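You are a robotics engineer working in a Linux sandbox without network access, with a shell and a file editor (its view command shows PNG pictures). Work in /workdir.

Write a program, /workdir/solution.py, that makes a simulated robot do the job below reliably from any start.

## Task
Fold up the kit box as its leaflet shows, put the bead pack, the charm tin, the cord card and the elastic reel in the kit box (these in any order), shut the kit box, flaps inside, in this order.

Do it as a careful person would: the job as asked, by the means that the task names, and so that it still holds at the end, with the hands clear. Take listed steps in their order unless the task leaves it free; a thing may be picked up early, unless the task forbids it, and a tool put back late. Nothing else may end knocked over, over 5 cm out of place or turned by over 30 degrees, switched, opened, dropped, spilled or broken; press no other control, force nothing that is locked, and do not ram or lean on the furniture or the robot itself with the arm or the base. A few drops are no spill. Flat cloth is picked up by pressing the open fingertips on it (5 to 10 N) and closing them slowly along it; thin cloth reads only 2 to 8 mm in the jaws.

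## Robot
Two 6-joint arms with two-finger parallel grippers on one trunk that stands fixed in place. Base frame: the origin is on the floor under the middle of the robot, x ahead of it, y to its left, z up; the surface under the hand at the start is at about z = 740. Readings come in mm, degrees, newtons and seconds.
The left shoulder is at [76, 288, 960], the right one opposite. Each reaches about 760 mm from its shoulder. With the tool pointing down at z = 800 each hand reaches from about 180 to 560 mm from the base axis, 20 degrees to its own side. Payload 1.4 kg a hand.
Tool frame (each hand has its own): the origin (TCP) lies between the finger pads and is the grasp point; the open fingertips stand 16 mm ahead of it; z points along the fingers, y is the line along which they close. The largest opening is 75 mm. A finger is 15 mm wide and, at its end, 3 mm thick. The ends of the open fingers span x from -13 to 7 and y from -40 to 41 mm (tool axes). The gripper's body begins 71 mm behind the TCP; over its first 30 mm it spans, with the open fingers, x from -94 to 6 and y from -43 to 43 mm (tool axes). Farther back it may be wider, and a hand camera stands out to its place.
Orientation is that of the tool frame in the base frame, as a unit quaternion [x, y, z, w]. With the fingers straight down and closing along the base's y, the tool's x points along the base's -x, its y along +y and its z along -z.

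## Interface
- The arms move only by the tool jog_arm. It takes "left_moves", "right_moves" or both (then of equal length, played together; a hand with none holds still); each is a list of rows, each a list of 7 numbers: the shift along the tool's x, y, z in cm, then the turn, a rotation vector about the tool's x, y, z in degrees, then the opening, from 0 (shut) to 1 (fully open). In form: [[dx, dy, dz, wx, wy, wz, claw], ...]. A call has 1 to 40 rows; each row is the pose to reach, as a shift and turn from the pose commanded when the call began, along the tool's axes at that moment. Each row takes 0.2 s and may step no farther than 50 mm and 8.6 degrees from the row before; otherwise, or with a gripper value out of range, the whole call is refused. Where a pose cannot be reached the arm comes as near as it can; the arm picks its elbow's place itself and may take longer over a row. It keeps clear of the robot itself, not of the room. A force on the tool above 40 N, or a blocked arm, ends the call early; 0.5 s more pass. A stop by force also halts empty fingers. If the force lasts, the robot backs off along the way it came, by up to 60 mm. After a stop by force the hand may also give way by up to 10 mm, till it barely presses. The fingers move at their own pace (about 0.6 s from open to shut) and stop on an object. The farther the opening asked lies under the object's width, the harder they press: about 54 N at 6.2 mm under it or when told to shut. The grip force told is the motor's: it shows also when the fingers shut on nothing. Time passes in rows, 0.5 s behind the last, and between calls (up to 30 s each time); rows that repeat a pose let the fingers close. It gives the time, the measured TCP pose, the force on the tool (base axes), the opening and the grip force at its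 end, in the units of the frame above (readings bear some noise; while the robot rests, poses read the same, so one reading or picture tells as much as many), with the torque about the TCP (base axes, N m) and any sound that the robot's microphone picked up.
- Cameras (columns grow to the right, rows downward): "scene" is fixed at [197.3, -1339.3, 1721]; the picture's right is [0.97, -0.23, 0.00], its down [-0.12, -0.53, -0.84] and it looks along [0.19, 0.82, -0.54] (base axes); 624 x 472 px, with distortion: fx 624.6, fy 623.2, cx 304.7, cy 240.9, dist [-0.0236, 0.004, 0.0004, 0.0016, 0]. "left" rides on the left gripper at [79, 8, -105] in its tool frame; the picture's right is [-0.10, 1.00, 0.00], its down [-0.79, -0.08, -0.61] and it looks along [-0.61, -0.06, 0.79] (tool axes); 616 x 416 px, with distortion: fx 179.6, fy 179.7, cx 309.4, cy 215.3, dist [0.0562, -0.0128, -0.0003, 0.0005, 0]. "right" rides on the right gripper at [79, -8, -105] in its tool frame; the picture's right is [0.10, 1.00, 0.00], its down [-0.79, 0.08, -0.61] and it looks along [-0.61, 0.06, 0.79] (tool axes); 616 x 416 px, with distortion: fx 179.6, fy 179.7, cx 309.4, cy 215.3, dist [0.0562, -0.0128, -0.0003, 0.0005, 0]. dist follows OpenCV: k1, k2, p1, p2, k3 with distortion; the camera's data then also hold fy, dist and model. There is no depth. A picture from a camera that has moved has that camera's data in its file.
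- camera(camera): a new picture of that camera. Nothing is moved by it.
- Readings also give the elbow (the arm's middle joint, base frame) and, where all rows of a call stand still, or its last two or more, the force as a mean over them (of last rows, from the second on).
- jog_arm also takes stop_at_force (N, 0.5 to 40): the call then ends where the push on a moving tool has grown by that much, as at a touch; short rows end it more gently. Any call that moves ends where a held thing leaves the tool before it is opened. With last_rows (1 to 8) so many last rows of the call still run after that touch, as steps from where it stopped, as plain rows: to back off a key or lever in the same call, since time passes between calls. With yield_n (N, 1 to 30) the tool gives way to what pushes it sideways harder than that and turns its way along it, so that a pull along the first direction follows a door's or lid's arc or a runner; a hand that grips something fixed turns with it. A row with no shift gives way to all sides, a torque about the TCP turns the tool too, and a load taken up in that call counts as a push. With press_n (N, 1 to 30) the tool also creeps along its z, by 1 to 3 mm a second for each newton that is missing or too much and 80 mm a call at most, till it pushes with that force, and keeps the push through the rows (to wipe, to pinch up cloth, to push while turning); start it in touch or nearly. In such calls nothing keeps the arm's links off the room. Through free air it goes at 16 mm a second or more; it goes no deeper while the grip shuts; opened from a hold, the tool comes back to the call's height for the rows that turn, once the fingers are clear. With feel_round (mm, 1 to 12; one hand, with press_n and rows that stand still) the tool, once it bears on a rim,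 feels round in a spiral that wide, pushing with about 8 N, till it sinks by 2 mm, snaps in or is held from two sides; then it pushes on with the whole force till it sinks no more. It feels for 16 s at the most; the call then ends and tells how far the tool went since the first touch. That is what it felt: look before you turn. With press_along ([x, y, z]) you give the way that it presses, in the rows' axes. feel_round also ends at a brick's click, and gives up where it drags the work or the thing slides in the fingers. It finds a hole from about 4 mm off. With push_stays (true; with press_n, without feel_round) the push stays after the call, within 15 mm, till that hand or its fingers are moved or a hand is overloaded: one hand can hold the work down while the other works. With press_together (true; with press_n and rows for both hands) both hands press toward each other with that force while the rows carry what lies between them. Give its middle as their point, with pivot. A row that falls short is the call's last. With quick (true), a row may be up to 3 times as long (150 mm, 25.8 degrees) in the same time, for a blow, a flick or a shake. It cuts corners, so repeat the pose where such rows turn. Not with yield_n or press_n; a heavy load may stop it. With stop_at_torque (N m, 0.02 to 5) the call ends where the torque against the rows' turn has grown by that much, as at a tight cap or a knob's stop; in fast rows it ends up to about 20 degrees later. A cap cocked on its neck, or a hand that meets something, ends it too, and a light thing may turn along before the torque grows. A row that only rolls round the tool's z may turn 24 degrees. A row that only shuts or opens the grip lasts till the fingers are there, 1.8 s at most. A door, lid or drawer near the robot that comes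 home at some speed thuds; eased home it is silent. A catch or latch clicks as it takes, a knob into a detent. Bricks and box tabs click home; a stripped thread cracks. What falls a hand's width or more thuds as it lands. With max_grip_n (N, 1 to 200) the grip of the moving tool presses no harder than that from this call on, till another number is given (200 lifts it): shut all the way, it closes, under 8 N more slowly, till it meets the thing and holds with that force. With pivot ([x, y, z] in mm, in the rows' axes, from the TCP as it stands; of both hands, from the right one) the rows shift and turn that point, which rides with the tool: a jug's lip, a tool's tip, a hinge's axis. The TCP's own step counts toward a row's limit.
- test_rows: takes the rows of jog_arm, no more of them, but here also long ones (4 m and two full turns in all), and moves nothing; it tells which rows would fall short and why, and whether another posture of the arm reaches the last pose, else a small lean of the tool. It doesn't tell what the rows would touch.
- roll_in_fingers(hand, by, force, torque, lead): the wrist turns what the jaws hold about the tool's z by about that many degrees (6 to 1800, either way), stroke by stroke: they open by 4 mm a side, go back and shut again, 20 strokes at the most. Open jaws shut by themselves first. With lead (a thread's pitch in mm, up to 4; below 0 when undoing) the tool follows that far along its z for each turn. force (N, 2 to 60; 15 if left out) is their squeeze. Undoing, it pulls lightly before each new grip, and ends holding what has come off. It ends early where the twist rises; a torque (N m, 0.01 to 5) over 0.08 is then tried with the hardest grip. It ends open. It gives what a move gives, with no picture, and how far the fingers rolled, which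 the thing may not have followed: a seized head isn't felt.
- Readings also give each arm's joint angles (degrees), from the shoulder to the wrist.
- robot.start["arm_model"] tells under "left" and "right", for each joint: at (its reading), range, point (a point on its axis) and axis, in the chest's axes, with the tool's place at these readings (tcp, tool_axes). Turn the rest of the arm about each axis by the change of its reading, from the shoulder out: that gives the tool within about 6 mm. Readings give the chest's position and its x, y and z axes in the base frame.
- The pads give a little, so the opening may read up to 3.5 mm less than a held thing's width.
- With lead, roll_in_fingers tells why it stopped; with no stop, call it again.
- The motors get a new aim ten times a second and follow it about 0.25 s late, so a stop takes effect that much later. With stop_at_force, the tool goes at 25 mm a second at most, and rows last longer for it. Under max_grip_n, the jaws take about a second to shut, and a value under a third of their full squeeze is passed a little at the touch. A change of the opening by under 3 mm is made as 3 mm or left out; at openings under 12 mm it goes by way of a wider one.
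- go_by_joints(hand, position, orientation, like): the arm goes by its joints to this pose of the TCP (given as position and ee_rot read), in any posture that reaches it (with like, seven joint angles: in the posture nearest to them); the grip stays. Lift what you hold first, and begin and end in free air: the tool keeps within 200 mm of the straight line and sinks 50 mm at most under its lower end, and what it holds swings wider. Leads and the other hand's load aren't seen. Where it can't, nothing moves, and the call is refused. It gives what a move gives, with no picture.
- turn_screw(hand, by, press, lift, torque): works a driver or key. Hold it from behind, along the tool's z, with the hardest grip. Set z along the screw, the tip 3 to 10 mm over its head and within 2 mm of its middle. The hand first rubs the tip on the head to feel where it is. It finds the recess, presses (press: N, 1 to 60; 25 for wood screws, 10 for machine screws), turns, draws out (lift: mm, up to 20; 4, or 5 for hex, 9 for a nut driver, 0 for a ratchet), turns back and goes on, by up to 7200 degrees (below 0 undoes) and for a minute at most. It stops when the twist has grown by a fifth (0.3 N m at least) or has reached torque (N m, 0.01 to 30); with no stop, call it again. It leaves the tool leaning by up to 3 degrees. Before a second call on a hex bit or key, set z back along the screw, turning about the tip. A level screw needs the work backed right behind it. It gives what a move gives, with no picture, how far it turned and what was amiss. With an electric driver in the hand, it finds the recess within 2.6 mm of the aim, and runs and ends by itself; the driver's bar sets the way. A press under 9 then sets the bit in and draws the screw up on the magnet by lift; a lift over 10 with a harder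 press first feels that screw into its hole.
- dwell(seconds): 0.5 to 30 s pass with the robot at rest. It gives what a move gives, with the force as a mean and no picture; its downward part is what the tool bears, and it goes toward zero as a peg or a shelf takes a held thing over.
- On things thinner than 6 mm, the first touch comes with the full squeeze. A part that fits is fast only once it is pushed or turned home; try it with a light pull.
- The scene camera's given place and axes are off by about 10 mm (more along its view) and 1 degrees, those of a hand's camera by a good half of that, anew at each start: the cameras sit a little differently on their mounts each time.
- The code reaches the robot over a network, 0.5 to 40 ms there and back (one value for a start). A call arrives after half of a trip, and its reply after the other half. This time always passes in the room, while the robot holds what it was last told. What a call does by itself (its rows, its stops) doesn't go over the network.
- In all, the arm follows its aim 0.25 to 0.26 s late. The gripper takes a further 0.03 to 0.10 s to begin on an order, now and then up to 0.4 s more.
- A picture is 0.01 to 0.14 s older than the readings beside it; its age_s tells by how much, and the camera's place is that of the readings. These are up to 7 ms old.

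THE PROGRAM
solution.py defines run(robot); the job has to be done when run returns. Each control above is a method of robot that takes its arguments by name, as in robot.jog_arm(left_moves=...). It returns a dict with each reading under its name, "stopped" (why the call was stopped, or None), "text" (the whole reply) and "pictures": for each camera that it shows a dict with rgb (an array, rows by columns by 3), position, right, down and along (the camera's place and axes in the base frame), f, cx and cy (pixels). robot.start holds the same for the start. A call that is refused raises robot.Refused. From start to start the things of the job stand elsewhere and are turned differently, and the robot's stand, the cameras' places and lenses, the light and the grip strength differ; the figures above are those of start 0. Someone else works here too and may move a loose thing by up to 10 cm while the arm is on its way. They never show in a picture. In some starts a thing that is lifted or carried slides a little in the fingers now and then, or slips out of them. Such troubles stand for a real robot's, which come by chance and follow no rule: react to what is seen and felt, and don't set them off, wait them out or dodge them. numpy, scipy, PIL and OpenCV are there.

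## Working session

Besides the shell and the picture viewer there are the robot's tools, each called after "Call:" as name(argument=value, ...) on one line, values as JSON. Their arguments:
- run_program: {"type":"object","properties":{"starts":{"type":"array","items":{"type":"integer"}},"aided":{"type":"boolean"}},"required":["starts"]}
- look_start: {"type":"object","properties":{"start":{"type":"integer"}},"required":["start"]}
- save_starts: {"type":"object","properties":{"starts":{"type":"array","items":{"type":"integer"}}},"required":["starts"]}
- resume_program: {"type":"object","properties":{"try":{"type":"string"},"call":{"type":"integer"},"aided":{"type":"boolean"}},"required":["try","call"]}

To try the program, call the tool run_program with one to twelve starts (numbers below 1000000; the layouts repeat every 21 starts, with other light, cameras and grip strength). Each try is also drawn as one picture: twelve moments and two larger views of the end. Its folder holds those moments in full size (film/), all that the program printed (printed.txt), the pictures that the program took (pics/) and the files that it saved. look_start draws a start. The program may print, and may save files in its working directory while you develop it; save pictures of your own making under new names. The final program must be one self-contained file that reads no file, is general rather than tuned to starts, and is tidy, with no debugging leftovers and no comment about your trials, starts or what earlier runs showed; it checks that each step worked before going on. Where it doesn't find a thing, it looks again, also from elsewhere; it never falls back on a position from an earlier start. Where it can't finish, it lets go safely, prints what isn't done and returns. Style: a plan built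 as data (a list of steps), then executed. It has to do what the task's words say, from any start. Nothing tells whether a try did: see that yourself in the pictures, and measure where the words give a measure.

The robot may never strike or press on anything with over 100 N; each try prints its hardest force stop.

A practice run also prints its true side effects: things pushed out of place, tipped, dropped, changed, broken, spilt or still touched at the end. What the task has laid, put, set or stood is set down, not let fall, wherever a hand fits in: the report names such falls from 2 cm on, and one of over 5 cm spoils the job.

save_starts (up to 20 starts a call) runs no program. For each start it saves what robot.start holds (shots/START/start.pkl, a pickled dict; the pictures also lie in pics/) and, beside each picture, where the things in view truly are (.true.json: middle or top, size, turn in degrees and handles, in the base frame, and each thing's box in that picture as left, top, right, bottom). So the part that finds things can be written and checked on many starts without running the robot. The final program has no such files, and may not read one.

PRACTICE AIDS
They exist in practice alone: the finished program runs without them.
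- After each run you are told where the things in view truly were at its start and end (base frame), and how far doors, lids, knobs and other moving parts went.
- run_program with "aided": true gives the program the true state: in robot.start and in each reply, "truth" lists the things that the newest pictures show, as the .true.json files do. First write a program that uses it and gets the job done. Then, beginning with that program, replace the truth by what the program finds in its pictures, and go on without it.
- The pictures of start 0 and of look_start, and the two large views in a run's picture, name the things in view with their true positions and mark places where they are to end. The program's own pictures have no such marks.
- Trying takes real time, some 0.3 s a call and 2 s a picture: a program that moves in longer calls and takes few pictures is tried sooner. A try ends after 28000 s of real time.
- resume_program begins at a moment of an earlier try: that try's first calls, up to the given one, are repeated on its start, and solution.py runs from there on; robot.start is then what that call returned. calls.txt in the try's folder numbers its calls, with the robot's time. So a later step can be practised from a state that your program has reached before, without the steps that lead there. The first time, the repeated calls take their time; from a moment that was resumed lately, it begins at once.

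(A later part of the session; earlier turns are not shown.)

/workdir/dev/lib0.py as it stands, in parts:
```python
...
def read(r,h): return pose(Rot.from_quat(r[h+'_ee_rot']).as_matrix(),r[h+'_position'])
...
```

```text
truly, at the start (base frame, mm): kit box middle [502.0, 113.0, 741.0], turned 12.0 degrees; bead pack middle [471.0, -227.0, 754.0], turned 45.0 degrees; kit box inside top [502.0, 115.0, 743.0], turned 12.0 degrees; charm tin middle [422.0, -178.0, 754.0], turned 46.0 degrees; cord card middle [368.0, -125.0, 754.0], turned 45.0 degrees; elastic reel middle [315.0, -73.0, 754.0], turned 46.0 degrees; kit box left side middle [386.0, 89.0, 741.0], turned to 0.0 degrees (shut 90.0, open 0.0); kit box left back ear middle [369.0, 172.0, 741.0], turned to 0.0 degrees (shut 90.0, open 0.0); beige goods board middle [393.0, -150.0, 743.0], turned 45.0 degrees; kit box left front ear middle [405.0, 3.0, 741.0], turned to -0.0 degrees (shut 90.0, open 0.0); kit box left lid wing middle [361.0, 256.0, 741.0], turned to 0.0 degrees (shut 90.0, open 0.0); kit box back wall middle [484.0, 197.0, 741.0], turned to -0.0 degrees (shut 90.0, open 0.0); kit box front wall middle [520.0, 29.0, 741.0], turned to -0.0 degrees (shut 90.0, open 0.0); kit box lid middle [467.0, 276.0, 741.0], turned to -0.0 degrees (shut 90.0, open 0.0); kit box wall top middle [525.0, 5.0, 741.0], turned to -0.0 degrees (shut 90.0, open 0.0); kit box inner wall middle [530.0, -19.0, 741.0], turned to 0.0 degrees (shut 90.0, open 0.0)
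truly, at the end (base frame, mm): kit box inside top [405.0, 91.0, 743.0], turned -11.0 degrees; kit box wall top middle [392.0, 30.0, 785.0], turned to 84.5 degrees (shut 90.0, open 0.0); kit box lid middle [406.0, 96.0, 781.0], turned to 94.5 degrees (shut 90.0, open 0.0); kit box front wall middle [392.0, 27.0, 763.0], turned to 89.3 degrees (shut 90.0, open 0.0); kit box inner wall middle [393.0, 34.0, 764.0], turned to 94.5 degrees (shut 90.0, open 0.0); kit box lid flap middle [394.0, 38.0, 761.0], turned to 85.3 degrees (shut 90.0, open 0.0); kit box back wall middle [417.0, 153.0, 763.0], turned to 88.5 degrees (shut 90.0, open 0.0); kit box left lid wing middle [316.0, 112.0, 765.0], turned to 94.0 degrees (shut 90.0, open 0.0); kit box left back ear middle [346.0, 164.0, 763.0], turned to 89.4 degrees (shut 90.0, open 0.0); kit box left side middle [310.0, 109.0, 763.0], turned to 89.6 degrees (shut 90.0, open 0.0); kit box right side middle [499.0, 71.0, 763.0], turned to 89.7 degrees (shut 90.0, open 0.0); beige goods board middle [393.0, -150.0, 743.0], turned 45.0 degrees
truly, parts that move: kit box left side turns from 90 (shut) to 0 (open) degrees: 0 at the start, 0 to 138.2 on the way, 89.6 at the end; kit box left back ear turns from 90 (shut) to 0 (open) degrees: 0 at the start, -8 to 169.7 on the way, 89.4 at the end; kit box left front ear turns from 90 (shut) to 0 (open) degrees: -0 at the start, -8 to 163.9 on the way, 89.5 at the end; kit box left lid wing turns from 90 (shut) to 0 (open) degrees: 0 at the start, 0 to 157.6 on the way, 94 at the end; kit box back wall turns from 90 (shut) to 0 (open) degrees: -0 at the start, -0.3 to 90.8 on the way, 88.5 at the end; kit box front wall turns from 90 (shut) to 0 (open) degrees: -0 at the start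, -0 to 91 on the way, 89.3 at the end; kit box lid turns from 90 (shut) to 0 (open) degrees: -0 at the start, -0.1 to 94.5 on the way, 94.5 at the end; kit box wall top turns from 90 (shut) to 0 (open) degrees: -0 at the start, -0 to 97.8 on the way, 84.5 at the end

start 319: the program ran to its end; ended at 931 s after 548 calls; force stops 0; side effects: none; picture: runs/097_start319/film.png
truly, at the start (base frame, mm): kit box middle [489.0, 150.0, 741.0], turned 45.0 degrees; bead pack middle [383.0, -135.0, 754.0], turned -94.0 degrees; kit box inside top [488.0, 151.0, 743.0], turned 45.0 degrees; charm tin middle [453.0, -140.0, 754.0], turned -94.0 degrees; cord card middle [527.0, -145.0, 754.0], turned -94.0 degrees; elastic reel middle [602.0, -150.0, 754.0], turned -94.0 degrees; kit box left back ear middle [346.0, 126.0, 741.0], turned to 0.0 degrees (shut 90.0, open 0.0); kit box left lid wing middle [293.0, 192.0, 741.0], turned to 0.0 degrees (shut 90.0, open 0.0); kit box left side middle [406.0, 66.0, 741.0], turned to 0.0 degrees (shut 90.0, open 0.0); kit box back wall middle [428.0, 210.0, 741.0], turned to -0.0 degrees (shut 90.0, open 0.0); kit box lid middle [371.0, 267.0, 741.0], turned to -0.0 degrees (shut 90.0, open 0.0); kit box lid flap middle [317.0, 321.0, 741.0], turned to 0.0 degrees (shut 90.0, open 0.0); kit box left front ear middle [468.0, 4.0, 741.0], turned to -0.0 degrees (shut 90.0, open 0.0); kit box front wall middle [550.0, 89.0, 741.0], turned to -0.0 degrees (shut 90.0, open 0.0); kit box right lid wing middle [445.0, 345.0, 741.0], turned to 0.0 degrees (shut 90.0, open 0.0); kit box right back ear middle [512.0, 293.0, 741.0], turned to 0.0 degrees (shut 90.0, open 0.0)
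truly, at the end (base frame, mm): kit box inside top [388.0, 161.0, 743.0], turned -11.0 degrees; kit box lid middle [389.0, 166.0, 781.0], turned to 95.8 degrees (shut 90.0, open 0.0); kit box wall top middle [376.0, 99.0, 785.0], turned to 82.4 degrees (shut 90.0, open 0.0); kit box front wall middle [375.0, 96.0, 763.0], turned to 89.4 degrees (shut 90.0, open 0.0); kit box inner wall middle [376.0, 103.0, 764.0], turned to 96.6 degrees (shut 90.0, open 0.0); kit box lid flap middle [377.0, 107.0, 761.0], turned to 83.7 degrees (shut 90.0, open 0.0); kit box back wall middle [400.0, 223.0, 763.0], turned to 87.3 degrees (shut 90.0, open 0.0); kit box left lid wing middle [300.0, 181.0, 765.0], turned to 98.1 degrees (shut 90.0, open 0.0); kit box left back ear middle [328.0, 233.0, 763.0], turned to 89.4 degrees (shut 90.0, open 0.0); kit box right side middle [482.0, 141.0, 763.0], turned to 89.7 degrees (shut 90.0, open 0.0); kit box left side middle [293.0, 178.0, 763.0], turned to 90.0 degrees (shut 90.0, open 0.0); beige goods board middle [493.0, -143.0, 743.0], turned -94.0 degrees
truly, parts that move: kit box left back ear turns from 90 (shut) to 0 (open) degrees: 0 at the start, -14.3 to 170.4 on the way, 89.4 at the end; kit box left lid wing turns from 90 (shut) to 0 (open) degrees: 0 at the start, 0 to 164.8 on the way, 98.1 at the end; kit box left side turns from 90 (shut) to 0 (open) degrees: 0 at the start, 0 to 141.2 on the way, 90 at the end; kit box back wall turns from 90 (shut) to 0 (open) degrees: -0 at the start, -0.3 to 90.6 on the way, 87.3 at the end; kit box lid turns from 90 (shut) to 0 (open) degrees: -0 at the start, -0 to 95.8 on the way, 95.8 at the end; kit box lid flap turns from 90 (shut) to 0 (open) degrees: 0 at the start, 0 to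 110 on the way, 83.7 at the end; kit box left front ear turns from 90 (shut) to 0 (open) degrees: -0 at the start, -14.3 to 164.2 on the way, 89.5 at the end; kit box front wall turns from 90 (shut) to 0 (open) degrees: -0 at the start, -0 to 90.8 on the way, 89.4 at the end
put the charm tin in the box: it has been moved

start 320: the program ran to its end; ended at 880 s after 569 calls; force stops 1, the hardest at 40 N; side effects: none; picture: runs/097_start320/film.png
truly, at the start (base frame, mm): kit box middle [463.0, 224.0, 741.0], turned -67.0 degrees; bead pack middle [335.0, -169.0, 754.0], turned -46.0 degrees; kit box inside top [464.0, 224.0, 743.0], turned -67.0 degrees; charm tin middle [386.0, -121.0, 754.0], turned -46.0 degrees; cord card middle [440.0, -69.0, 754.0], turned -46.0 degrees; elastic reel middle [495.0, -17.0, 754.0], turned -46.0 degrees; beige goods board middle [415.0, -93.0, 743.0], turned -46.0 degrees; kit box inner wall middle [339.0, 170.0, 741.0], turned to 0.0 degrees (shut 90.0, open 0.0); kit box wall top middle [361.0, 180.0, 741.0], turned to -0.0 degrees (shut 90.0, open 0.0); kit box front wall middle [384.0, 190.0, 741.0], turned to -0.0 degrees (shut 90.0, open 0.0); kit box right front ear middle [429.0, 80.0, 741.0], turned to -0.0 degrees (shut 90.0, open 0.0); kit box left front ear middle [336.0, 297.0, 741.0], turned to -0.0 degrees (shut 90.0, open 0.0); kit box right side middle [510.0, 115.0, 741.0], turned to 0.0 degrees (shut 90.0, open 0.0); kit box left side middle [416.0, 332.0, 741.0], turned to 0.0 degrees (shut 90.0, open 0.0); kit box back wall middle [542.0, 257.0, 741.0], turned to -0.0 degrees (shut 90.0, open 0.0); kit box right back ear middle [588.0, 149.0, 741.0], turned to 0.0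 degrees (shut 90.0, open 0.0)
truly, at the end (base frame, mm): kit box middle [376.0, 166.0, 741.0], turned -14.0 degrees; kit box inside top [376.0, 168.0, 743.0], turned -14.0 degrees; kit box lid middle [377.0, 173.0, 781.0], turned to 95.9 degrees (shut 90.0, open 0.0); kit box wall top middle [360.0, 107.0, 785.0], turned to 82.8 degrees (shut 90.0, open 0.0); kit box front wall middle [360.0, 104.0, 763.0], turned to 89.4 degrees (shut 90.0, open 0.0); kit box inner wall middle [361.0, 111.0, 764.0], turned to 96.2 degrees (shut 90.0, open 0.0); kit box back wall middle [392.0, 229.0, 763.0], turned to 87.3 degrees (shut 90.0, open 0.0); kit box lid flap middle [363.0, 115.0, 761.0], turned to 83.7 degrees (shut 90.0, open 0.0); kit box left lid wing middle [289.0, 193.0, 765.0], turned to 96.5 degrees (shut 90.0, open 0.0); kit box right side middle [469.0, 142.0, 763.0], turned to 90.2 degrees (shut 90.0, open 0.0); kit box left back ear middle [321.0, 243.0, 763.0], turned to 89.3 degrees (shut 90.0, open 0.0); kit box left side middle [282.0, 190.0, 763.0], turned to 89.8 degrees (shut 90.0, open 0.0); beige goods board middle [415.0, -93.0, 743.0], turned -46.0 degrees
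truly, parts that move: kit box inner wall turns from 90 (shut) to 0 (open) degrees: 0 at the start, 0 to 110 on the way, 96.2 at the end; kit box wall top turns from 90 (shut) to 0 (open) degrees: -0 at the start, -0 to 98.4 on the way, 82.8 at the end; kit box front wall turns from 90 (shut) to 0 (open) degrees: -0 at the start, -0 to 90.9 on the way, 89.4 at the end; kit box right front ear turns from 90 (shut) to 0 (open) degrees: -0 at the start, -8.5 to 165.9 on the way, 89.5 at the end; kit box left front ear turns from 90 (shut) to 0 (open) degrees: -0 at the start, -9.4 to 165 on the way, 89.5 at the end; kit box right side turns from 90 (shut) to 0 (open) degrees: 0 at the start, 0 to 138.4 on the way, 90.2 at the end; kit box left side turns from 90 (shut) to 0 (open) degrees: 0 at the start, 0 to 138.8 on the way, 89.8 at the end; kit box back wall turns from 90 (shut) to 0 (open) degrees: -0 at the start, -0.3 to 90.6 on the way, 87.3 at the end

start 321: the program ran to its end; ended at 893 s after 568 calls; force stops 0; side effects: none; picture: runs/097_start321/film.png
truly, at the start (base frame, mm): kit box middle [435.0, 186.0, 741.0], turned -88.0 degrees; bead pack middle [442.0, -32.0, 754.0], turned -121.0 degrees; kit box inside top [436.0, 186.0, 743.0], turned -88.0 degrees; charm tin middle [502.0, -68.0, 754.0], turned -121.0 degrees; cord card middle [566.0, -107.0, 754.0], turned -121.0 degrees; elastic reel middle [630.0, -147.0, 754.0], turned -121.0 degrees; kit box inner wall middle [300.0, 182.0, 741.0], turned to 0.0 degrees (shut 90.0, open 0.0); kit box wall top middle [324.0, 183.0, 741.0], turned to -0.0 degrees (shut 90.0, open 0.0); kit box front wall middle [349.0, 184.0, 741.0], turned to -0.0 degrees (shut 90.0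, open 0.0); kit box right front ear middle [350.0, 66.0, 741.0], turned to -0.0 degrees (shut 90.0, open 0.0); kit box right side middle [438.0, 68.0, 741.0], turned to 0.0 degrees (shut 90.0, open 0.0); kit box left front ear middle [344.0, 302.0, 741.0], turned to -0.0 degrees (shut 90.0, open 0.0); beige goods board middle [536.0, -89.0, 743.0], turned -121.0 degrees; kit box left side middle [431.0, 304.0, 741.0], turned to 0.0 degrees (shut 90.0, open 0.0); kit box back wall middle [520.0, 189.0, 741.0], turned to -0.0 degrees (shut 90.0, open 0.0); kit box right back ear middle [523.0, 71.0, 741.0], turned to 0.0 degrees (shut 90.0, open 0.0)
truly, at the end (base frame, mm): kit box middle [382.0, 163.0, 741.0], turned -17.0 degrees; kit box inside top [383.0, 165.0, 743.0], turned -17.0 degrees; kit box wall top middle [365.0, 105.0, 785.0], turned to 81.6 degrees (shut 90.0, open 0.0); kit box lid middle [385.0, 170.0, 781.0], turned to 95.9 degrees (shut 90.0, open 0.0); kit box front wall middle [364.0, 101.0, 763.0], turned to 89.4 degrees (shut 90.0, open 0.0); kit box inner wall middle [366.0, 108.0, 764.0], turned to 97.4 degrees (shut 90.0, open 0.0); kit box lid flap middle [367.0, 113.0, 761.0], turned to 83.7 degrees (shut 90.0, open 0.0); kit box back wall middle [402.0, 225.0, 763.0], turned to 87.3 degrees (shut 90.0, open 0.0); kit box left front ear middle [298.0, 125.0, 763.0], turned to 89.5 degrees (shut 90.0, open 0.0); kit box left lid wing middle [299.0, 194.0, 765.0], turned to 99.6 degrees (shut 90.0, open 0.0); kit box right side middle [475.0, 135.0, 763.0], turned to 90.4 degrees (shut 90.0, open 0.0); kit box left back ear middle [331.0, 242.0, 763.0], turned to 89.4 degrees (shut 90.0, open 0.0); kit box left side middle [290.0, 191.0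, 763.0], turned to 89.9 degrees (shut 90.0, open 0.0); beige goods board middle [538.0, -89.0, 743.0], turned -121.0 degrees
truly, parts that move: kit box inner wall turns from 90 (shut) to 0 (open) degrees: 0 at the start, 0 to 110.3 on the way, 97.4 at the end; kit box wall top turns from 90 (shut) to 0 (open) degrees: -0 at the start, -0 to 98.5 on the way, 81.6 at the end; kit box front wall turns from 90 (shut) to 0 (open) degrees: -0 at the start, -0 to 90.8 on the way, 89.4 at the end; kit box right front ear turns from 90 (shut) to 0 (open) degrees: -0 at the start, -18.5 to 164.6 on the way, 89.6 at the end; kit box right side turns from 90 (shut) to 0 (open) degrees: 0 at the start, 0 to 142.5 on the way, 90.4 at the end; kit box left front ear turns from 90 (shut) to 0 (open) degrees: -0 at the start, -16.3 to 163.8 on the way, 89.5 at the end; kit box left side turns from 90 (shut) to 0 (open) degrees: 0 at the start, 0 to 141.7 on the way, 89.9 at the end; kit box back wall turns from 90 (shut) to 0 (open) degrees: -0 at the start, -0.3 to 90.6 on the way, 87.3 at the end

start 322: the program ran to its end; ended at 954 s after 581 calls; force stops 0; side effects: none; picture: runs/097_start322/film.png
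truly, at the start (base frame, mm): kit box middle [494.0, 216.0, 741.0], turned -81.0 degrees; bead pack middle [606.0, -111.0, 754.0], turned 59.0 degrees; kit box inside top [495.0, 216.0, 743.0], turned -81.0 degrees; charm tin middle [546.0, -74.0, 754.0], turned 59.0 degrees; cord card middle [482.0, -35.0, 754.0], turned 59.0 degrees; elastic reel middle [418.0, 4.0, 754.0], turned 59.0 degrees; kit box inner wall middle [360.0, 195.0, 741.0], turned to -0.0 degrees (shut 90.0, open 0.0); kit box wall top middle [384.0, 199.0, 741.0], turned to -0.0 degrees (shut 90.0, open 0.0); kit box front wall middle [409.0, 203.0, 741.0], turned to -0.0 degrees (shut 90.0, open 0.0); kit box left front ear middle [388.0, 319.0, 741.0], turned to -0.0 degrees (shut 90.0, open 0.0); kit box right front ear middle [426.0, 86.0, 741.0], turned to -0.0 degrees (shut 90.0, open 0.0); kit box left side middle [475.0, 333.0, 741.0], turned to 0.0 degrees (shut 90.0, open 0.0); kit box right side middle [512.0, 100.0, 741.0], turned to 0.0 degrees (shut 90.0, open 0.0); kit box back wall middle [578.0, 230.0, 741.0], turned to -0.0 degrees (shut 90.0, open 0.0); kit box left back ear middle [559.0, 346.0, 741.0], turned to 0.0 degrees (shut 90.0, open 0.0); kit box right back ear middle [596.0, 113.0, 741.0], turned to 0.0 degrees (shut 90.0, open 0.0)
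truly, at the end (base frame, mm): kit box inside top [475.0, 154.0, 743.0], turned -15.0 degrees; kit box wall top middle [459.0, 94.0, 785.0], turned to 82.1 degrees (shut 90.0, open 0.0); kit box lid middle [477.0, 159.0, 781.0], turned to 95.9 degrees (shut 90.0, open 0.0); kit box front wall middle [459.0, 90.0, 763.0], turned to 89.4 degrees (shut 90.0, open 0.0); kit box inner wall middle [460.0, 97.0, 764.0], turned to 96.9 degrees (shut 90.0, open 0.0); kit box lid flap middle [462.0, 102.0, 761.0], turned to 83.7 degrees (shut 90.0, open 0.0); kit box back wall middle [491.0, 216.0, 763.0], turned to 87.3 degrees (shut 90.0, open 0.0); kit box left lid wing middle [389.0, 180.0, 765.0], turned to 97.9 degrees (shut 90.0, open 0.0); kit box left back ear middle [420.0, 230.0, 763.0], turned to 89.4 degrees (shut 90.0, open 0.0); kit box left side middle [381.0, 177.0, 763.0], turned to 89.8 degrees (shut 90.0, open 0.0); kit box right side middle [568.0, 128.0, 763.0], turned to 90.1 degrees (shut 90.0, open 0.0); beige goods board middle [512.0, -53.0, 743.0], turned 59.0 degrees
truly, parts that move: kit box inner wall turns from 90 (shut) to 0 (open) degrees: -0 at the start, -0 to 110.8 on the way, 96.9 at the end; kit box wall top turns from 90 (shut) to 0 (open) degrees: -0 at the start, -0 to 98 on the way, 82.1 at the end; kit box front wall turns from 90 (shut) to 0 (open) degrees: -0 at the start, -0 to 90.7 on the way, 89.4 at the end; kit box left front ear turns from 90 (shut) to 0 (open) degrees: -0 at the start, -27.5 to 165.4 on the way, 89.5 at the end; kit box right front ear turns from 90 (shut) to 0 (open) degrees: -0 at the start, -27.9 to 166.1 on the way, 89.5 at the end; kit box left side turns from 90 (shut) to 0 (open) degrees: 0 at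 the start, 0 to 145.8 on the way, 89.8 at the end; kit box right side turns from 90 (shut) to 0 (open) degrees: 0 at the start, 0 to 146.4 on the way, 90.1 at the end; kit box back wall turns from 90 (shut) to 0 (open) degrees: -0 at the start, -0.4 to 90.6 on the way, 87.3 at the end

start 323: the program ran to its end; ended at 830 s after 510 calls; force stops 0; side effects: none; picture: runs/097_start323/film.png
truly, at the start (base frame, mm): kit box middle [482.0, 84.0, 741.0], turned -111.0 degrees; bead pack middle [452.0, -125.0, 754.0], turned -101.0 degrees; kit box inside top [484.0, 84.0, 743.0], turned -111.0 degrees; charm tin middle [521.0, -138.0, 754.0], turned -101.0 degrees; cord card middle [594.0, -153.0, 754.0], turned -101.0 degrees; elastic reel middle [668.0, -167.0, 754.0], turned -101.0 degrees; kit box inner wall middle [357.0, 134.0, 741.0], turned to 0.0 degrees (shut 90.0, open 0.0); kit box wall top middle [379.0, 125.0, 741.0], turned to -0.0 degrees (shut 90.0, open 0.0); kit box right front ear middle [358.0, 6.0, 741.0], turned to -0.0 degrees (shut 90.0, open 0.0); kit box front wall middle [402.0, 116.0, 741.0], turned to -0.0 degrees (shut 90.0, open 0.0); kit box right side middle [439.0, -26.0, 741.0], turned to 0.0 degrees (shut 90.0, open 0.0); kit box left front ear middle [443.0, 226.0, 741.0], turned to -0.0 degrees (shut 90.0, open 0.0); kit box left side middle [525.0, 195.0, 741.0], turned to 0.0 degrees (shut 90.0, open 0.0); kit box right back ear middle [519.0, -56.0, 741.0], turned to 0.0 degrees (shut 90.0, open 0.0); kit box back wall middle [562.0, 53.0, 741.0], turned to -0.0 degrees (shut 90.0, open 0.0); beige goods board middle [560.0, -146.0, 743.0], turned -101.0 degrees
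truly, at the end (base frame, mm): kit box middle [369.0, 149.0, 741.0], turned -27.0 degrees; kit box inside top [370.0, 150.0, 743.0], turned -27.0 degrees; kit box lid middle [372.0, 155.0, 781.0], turned to 95.9 degrees (shut 90.0, open 0.0); kit box wall top middle [341.0, 94.0, 785.0], turned to 80.6 degrees (shut 90.0, open 0.0); kit box front wall middle [340.0, 92.0, 763.0], turned to 89.4 degrees (shut 90.0, open 0.0); kit box inner wall middle [343.0, 98.0, 765.0], turned to 98.3 degrees (shut 90.0, open 0.0); kit box back wall middle [399.0, 206.0, 763.0], turned to 87.3 degrees (shut 90.0, open 0.0); kit box lid flap middle [345.0, 102.0, 761.0], turned to 83.7 degrees (shut 90.0, open 0.0); kit box left lid wing middle [292.0, 195.0, 765.0], turned to 98.0 degrees (shut 90.0, open 0.0); kit box left back ear middle [333.0, 236.0, 763.0], turned to 89.4 degrees (shut 90.0, open 0.0); kit box left side middle [284.0, 193.0, 763.0], turned to 89.9 degrees (shut 90.0, open 0.0); kit box right side middle [455.0, 104.0, 763.0], turned to 89.9 degrees (shut 90.0, open 0.0); beige goods board middle [561.0, -146.0, 743.0], turned -101.0 degrees
truly, parts that move: kit box inner wall turns from 90 (shut) to 0 (open) degrees: 0 at the start, 0 to 109.8 on the way, 98.3 at the end; kit box wall top turns from 90 (shut) to 0 (open) degrees: -0 at the start, -0 to 97.4 on the way, 80.6 at the end; kit box right front ear turns from 90 (shut) to 0 (open) degrees: -0 at the start, -8.2 to 163.8 on the way, 89.5 at the end; kit box front wall turns from 90 (shut) to 0 (open) degrees: -0 at the start, -0 to 90.8 on the way, 89.4 at the end; kit box right side turns from 90 (shut) to 0 (open) degrees: 0 at the start, 0 to 138.3 on the way, 89.9 at the end; kit box left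 front ear turns from 90 (shut) to 0 (open) degrees: -0 at the start, -9.8 to 164.5 on the way, 89.5 at the end; kit box left side turns from 90 (shut) to 0 (open) degrees: 0 at the start, 0 to 139 on the way, 89.9 at the end; kit box right back ear turns from 90 (shut) to 0 (open) degrees: 0 at the start, -8.1 to 171.6 on the way, 88.2 at the end

start 324: the program ran to its end; ended at 825 s after 498 calls; force stops 0; side effects: none; picture: runs/097_start324/film.png
truly, at the start (base frame, mm): kit box middle [480.0, -1.0, 741.0], turned -26.0 degrees; bead pack middle [469.0, -234.0, 754.0], turned -99.0 degrees; kit box inside top [481.0, 1.0, 743.0], turned -26.0 degrees; charm tin middle [538.0, -244.0, 754.0], turned -99.0 degrees; cord card middle [613.0, -256.0, 754.0], turned -99.0 degrees; elastic reel middle [687.0, -267.0, 754.0], turned -99.0 degrees; kit box inner wall middle [422.0, -122.0, 741.0], turned to 0.0 degrees (shut 90.0, open 0.0); kit box left front ear middle [336.0, -29.0, 741.0], turned to -0.0 degrees (shut 90.0, open 0.0); kit box left side middle [374.0, 51.0, 741.0], turned to 0.0 degrees (shut 90.0, open 0.0); kit box wall top middle [432.0, -100.0, 741.0], turned to -0.0 degrees (shut 90.0, open 0.0); beige goods board middle [578.0, -251.0, 743.0], turned -99.0 degrees; kit box left back ear middle [411.0, 127.0, 741.0], turned to 0.0 degrees (shut 90.0, open 0.0); kit box front wall middle [443.0, -78.0, 741.0], turned to -0.0 degrees (shut 90.0, open 0.0); kit box right front ear middle [548.0, -131.0, 741.0], turned to -0.0 degrees (shut 90.0, open 0.0); kit box left lid wing middle [456.0, 198.0, 741.0], turned to 0.0 degrees (shut 90.0, open 0.0); kit box back wall middle [517.0, 77.0, 741.0], turned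 to -0.0 degrees (shut 90.0, open 0.0)
truly, at the end (base frame, mm): kit box middle [491.0, 6.0, 741.0], turned -22.0 degrees; kit box inside top [492.0, 7.0, 743.0], turned -22.0 degrees; kit box lid middle [494.0, 12.0, 781.0], turned to 95.8 degrees (shut 90.0, open 0.0); kit box wall top middle [468.0, -51.0, 785.0], turned to 88.1 degrees (shut 90.0, open 0.0); kit box front wall middle [467.0, -54.0, 763.0], turned to 89.3 degrees (shut 90.0, open 0.0); kit box inner wall middle [469.0, -47.0, 764.0], turned to 91.0 degrees (shut 90.0, open 0.0); kit box back wall middle [515.0, 66.0, 763.0], turned to 87.4 degrees (shut 90.0, open 0.0); kit box lid flap middle [471.0, -43.0, 761.0], turned to 83.8 degrees (shut 90.0, open 0.0); kit box left lid wing middle [409.0, 44.0, 765.0], turned to 97.3 degrees (shut 90.0, open 0.0); kit box left back ear middle [447.0, 89.0, 763.0], turned to 89.4 degrees (shut 90.0, open 0.0); kit box left side middle [401.0, 42.0, 763.0], turned to 89.8 degrees (shut 90.0, open 0.0); kit box right side middle [580.0, -31.0, 763.0], turned to 89.7 degrees (shut 90.0, open 0.0); beige goods board middle [579.0, -251.0, 743.0], turned -99.0 degrees; box leaflet middle [890.0, 98.0, 873.0], turned -75.0 degrees
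truly, parts that move: kit box inner wall turns from 90 (shut) to 0 (open) degrees: 0 at the start, 0 to 110.1 on the way, 91 at the end; kit box left front ear turns from 90 (shut) to 0 (open) degrees: -0 at the start, -16.8 to 165.5 on the way, 89.5 at the end; kit box left side turns from 90 (shut) to 0 (open) degrees: 0 at the start, 0 to 142 on the way, 89.8 at the end; kit box wall top turns from 90 (shut) to 0 (open) degrees: -0 at the start, -0 to 97.7 on the way, 88.1 at the end; kit box left back ear turns from 90 (shut) to 0 (open) degrees: 0 at the start, -16.8 to 172 on the way, 89.4 at the end; kit box front wall turns from 90 (shut) to 0 (open) degrees: -0 at the start, -0 to 90.8 on the way, 89.3 at the end; kit box right front ear turns from 90 (shut) to 0 (open) degrees: -0 at the start, -19.5 to 166.4 on the way, 89.5 at the end; kit box left lid wing turns from 90 (shut) to 0 (open) degrees: 0 at the start, 0 to 162.8 on the way, 97.3 at the end

start 325: the program ran to its end; ended at 859 s after 532 calls; force stops 0; side effects: none; picture: runs/097_start325/film.png
truly, at the start (base frame, mm): kit box middle [438.0, 17.0, 741.0], turned -75.0 degrees; bead pack middle [389.0, -201.0, 754.0], turned -85.0 degrees; kit box inside top [440.0, 17.0, 743.0], turned -75.0 degrees; charm tin middle [459.0, -195.0, 754.0], turned -85.0 degrees; cord card middle [534.0, -189.0, 754.0], turned -85.0 degrees; elastic reel middle [609.0, -183.0, 754.0], turned -85.0 degrees; kit box left front ear middle [323.0, 108.0, 741.0], turned to -0.0 degrees (shut 90.0, open 0.0); kit box left side middle [408.0, 131.0, 741.0], turned to 0.0 degrees (shut 90.0, open 0.0); kit box wall top middle [331.0, -12.0, 741.0], turned to -0.0 degrees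 (shut 90.0, open 0.0); kit box front wall middle [355.0, -5.0, 741.0], turned to -0.0 degrees (shut 90.0, open 0.0); kit box inner wall middle [308.0, -18.0, 741.0], turned to -0.0 degrees (shut 90.0, open 0.0); beige goods board middle [499.0, -192.0, 743.0], turned -85.0 degrees; kit box left back ear middle [490.0, 153.0, 741.0], turned to 0.0 degrees (shut 90.0, open 0.0); kit box right front ear middle [384.0, -120.0, 741.0], turned to -0.0 degrees (shut 90.0, open 0.0); kit box back wall middle [521.0, 39.0, 741.0], turned to -0.0 degrees (shut 90.0, open 0.0); kit box right side middle [469.0, -97.0, 741.0], turned to 0.0 degrees (shut 90.0, open 0.0)
truly, at the end (base frame, mm): kit box middle [471.0, 31.0, 741.0], turned -18.0 degrees; kit box inside top [472.0, 32.0, 743.0], turned -18.0 degrees; kit box lid middle [473.0, 37.0, 782.0], turned to 95.5 degrees (shut 90.0, open 0.0); kit box wall top middle [452.0, -28.0, 785.0], turned to 85.2 degrees (shut 90.0, open 0.0); kit box front wall middle [451.0, -31.0, 763.0], turned to 89.3 degrees (shut 90.0, open 0.0); kit box inner wall middle [454.0, -24.0, 764.0], turned to 93.9 degrees (shut 90.0, open 0.0); kit box back wall middle [491.0, 93.0, 763.0], turned to 87.3 degrees (shut 90.0, open 0.0); kit box lid flap middle [455.0, -20.0, 761.0], turned to 84.0 degrees (shut 90.0, open 0.0); kit box left back ear middle [421.0, 111.0, 763.0], turned to 89.3 degrees (shut 90.0, open 0.0); kit box left lid wing middle [386.0, 63.0, 766.0], turned to 95.3 degrees (shut 90.0, open 0.0); kit box left side middle [379.0, 60.0, 763.0], turned to 89.7 degrees (shut 90.0, open 0.0); kit box right side middle [563.0, 1.0, 763.0], turned to 90.7 degrees (shut 90.0, open 0.0); beige goods board middle [500.0, -192.0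, 743.0], turned -85.0 degrees
truly, parts that move: kit box left front ear turns from 90 (shut) to 0 (open) degrees: -0 at the start, -10.4 to 165.5 on the way, 89.5 at the end; kit box left side turns from 90 (shut) to 0 (open) degrees: 0 at the start, 0 to 139.3 on the way, 89.7 at the end; kit box wall top turns from 90 (shut) to 0 (open) degrees: -0 at the start, -0 to 98.1 on the way, 85.2 at the end; kit box front wall turns from 90 (shut) to 0 (open) degrees: -0 at the start, -0 to 90.8 on the way, 89.3 at the end; kit box inner wall turns from 90 (shut) to 0 (open) degrees: -0 at the start, -0 to 109.9 on the way, 93.9 at the end; kit box left back ear turns from 90 (shut) to 0 (open) degrees: 0 at the start, -10.3 to 170.9 on the way, 89.3 at the end; kit box right front ear turns from 90 (shut) to 0 (open) degrees: -0 at the start, -21.1 to 162.9 on the way, 89.6 at the end; kit box back wall turns from 90 (shut) to 0 (open) degrees: -0 at the start, -0.2 to 90.6 on the way, 87.3 at the end

start 326: the program ran to its end; ended at 991 s after 611 calls; force stops 0; side effects: none; picture: runs/097_start326/film.png
truly, at the start (base frame, mm): kit box middle [425.0, 138.0, 741.0], turned 50.0 degrees; bead pack middle [388.0, -148.0, 754.0], turned -74.0 degrees; kit box inside top [424.0, 139.0, 743.0], turned 50.0 degrees; charm tin middle [455.0, -129.0, 754.0], turned -74.0 degrees; cord card middle [527.0, -109.0, 754.0], turned -74.0 degrees; elastic reel middle [599.0, -88.0, 754.0], turned -74.0 degrees; kit box back wall middle [359.0, 193.0, 741.0], turned to -0.0 degrees (shut 90.0, open 0.0); kit box lid middle [298.0, 244.0, 741.0], turned to -0.0 degrees (shut 90.0, open 0.0); kit box left back ear middle [285.0, 102.0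, 741.0], turned to 0.0 degrees (shut 90.0, open 0.0); kit box left side middle [350.0, 47.0, 741.0], turned to 0.0 degrees (shut 90.0, open 0.0); kit box left lid wing middle [226.0, 163.0, 741.0], turned to 0.0 degrees (shut 90.0, open 0.0); kit box right back ear middle [435.0, 283.0, 741.0], turned to 0.0 degrees (shut 90.0, open 0.0); kit box right side middle [501.0, 229.0, 741.0], turned to 0.0 degrees (shut 90.0, open 0.0); kit box right lid wing middle [365.0, 329.0, 741.0], turned to 0.0 degrees (shut 90.0, open 0.0); kit box front wall middle [491.0, 83.0, 741.0], turned to -0.0 degrees (shut 90.0, open 0.0); kit box lid flap middle [239.0, 293.0, 741.0], turned to 0.0 degrees (shut 90.0, open 0.0)
truly, at the end (base frame, mm): kit box middle [426.0, 103.0, 741.0], turned -17.0 degrees; kit box inside top [426.0, 104.0, 743.0], turned -17.0 degrees; kit box lid middle [428.0, 109.0, 782.0], turned to 95.2 degrees (shut 90.0, open 0.0); kit box wall top middle [408.0, 44.0, 785.0], turned to 82.4 degrees (shut 90.0, open 0.0); kit box front wall middle [407.0, 41.0, 763.0], turned to 89.4 degrees (shut 90.0, open 0.0); kit box inner wall middle [409.0, 48.0, 764.0], turned to 96.6 degrees (shut 90.0, open 0.0); kit box lid flap middle [410.0, 52.0, 762.0], turned to 84.4 degrees (shut 90.0, open 0.0); kit box back wall middle [444.0, 165.0, 763.0], turned to 87.3 degrees (shut 90.0, open 0.0); kit box left lid wing middle [341.0, 133.0, 766.0], turned to 96.2 degrees (shut 90.0, open 0.0); kit box left front ear middle [341.0, 64.0, 763.0], turned to 89.5 degrees (shut 90.0, open 0.0); kit box left back ear middle [374.0, 182.0, 763.0], turned to 89.4 degrees (shut 90.0, open 0.0); kit box left side middle [333.0, 131.0, 763.0], turned to 89.7 degrees (shut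 90.0, open 0.0); kit box right side middle [518.0, 75.0, 763.0], turned to 89.5 degrees (shut 90.0, open 0.0); beige goods board middle [494.0, -118.0, 743.0], turned -74.0 degrees; box leaflet middle [846.0, 74.0, 873.0], turned -76.0 degrees
truly, parts that move: kit box back wall turns from 90 (shut) to 0 (open) degrees: -0 at the start, -0.2 to 90.6 on the way, 87.3 at the end; kit box lid turns from 90 (shut) to 0 (open) degrees: -0 at the start, -0.1 to 95.2 on the way, 95.2 at the end; kit box left back ear turns from 90 (shut) to 0 (open) degrees: 0 at the start, -13.8 to 172 on the way, 89.4 at the end; kit box left side turns from 90 (shut) to 0 (open) degrees: 0 at the start, 0 to 141 on the way, 89.7 at the end; kit box left lid wing turns from 90 (shut) to 0 (open) degrees: 0 at the start, 0 to 161.4 on the way, 96.2 at the end; kit box right back ear turns from 90 (shut) to 0 (open) degrees: 0 at the start, -10 to 169.3 on the way, 89.2 at the end; kit box right side turns from 90 (shut) to 0 (open) degrees: 0 at the start, 0 to 139.1 on the way, 89.5 at the end; kit box right lid wing turns from 90 (shut) to 0 (open) degrees: 0 at the start, 0 to 165 on the way, 98.4 at the end
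fold up the flap: it stands at 3 degrees
```

```bash
cd /workdir && diff -r src dev/bak/src097 && echo same; cat src/*.py > solution.py && python3 dev/lint.py; wc -l solution.py; python3 -c "import ast;ast.parse(open('solution.py').read())"; grep -n "truth\|open(\|pickle\|imwrite\|\.save(" solution.py | head
```

```text
same
unused in teams job
undefined set()
blank-line oddities [] 2337 lines
2337 solution.py
```

```bash
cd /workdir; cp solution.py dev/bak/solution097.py
```

```text
(no output)
```

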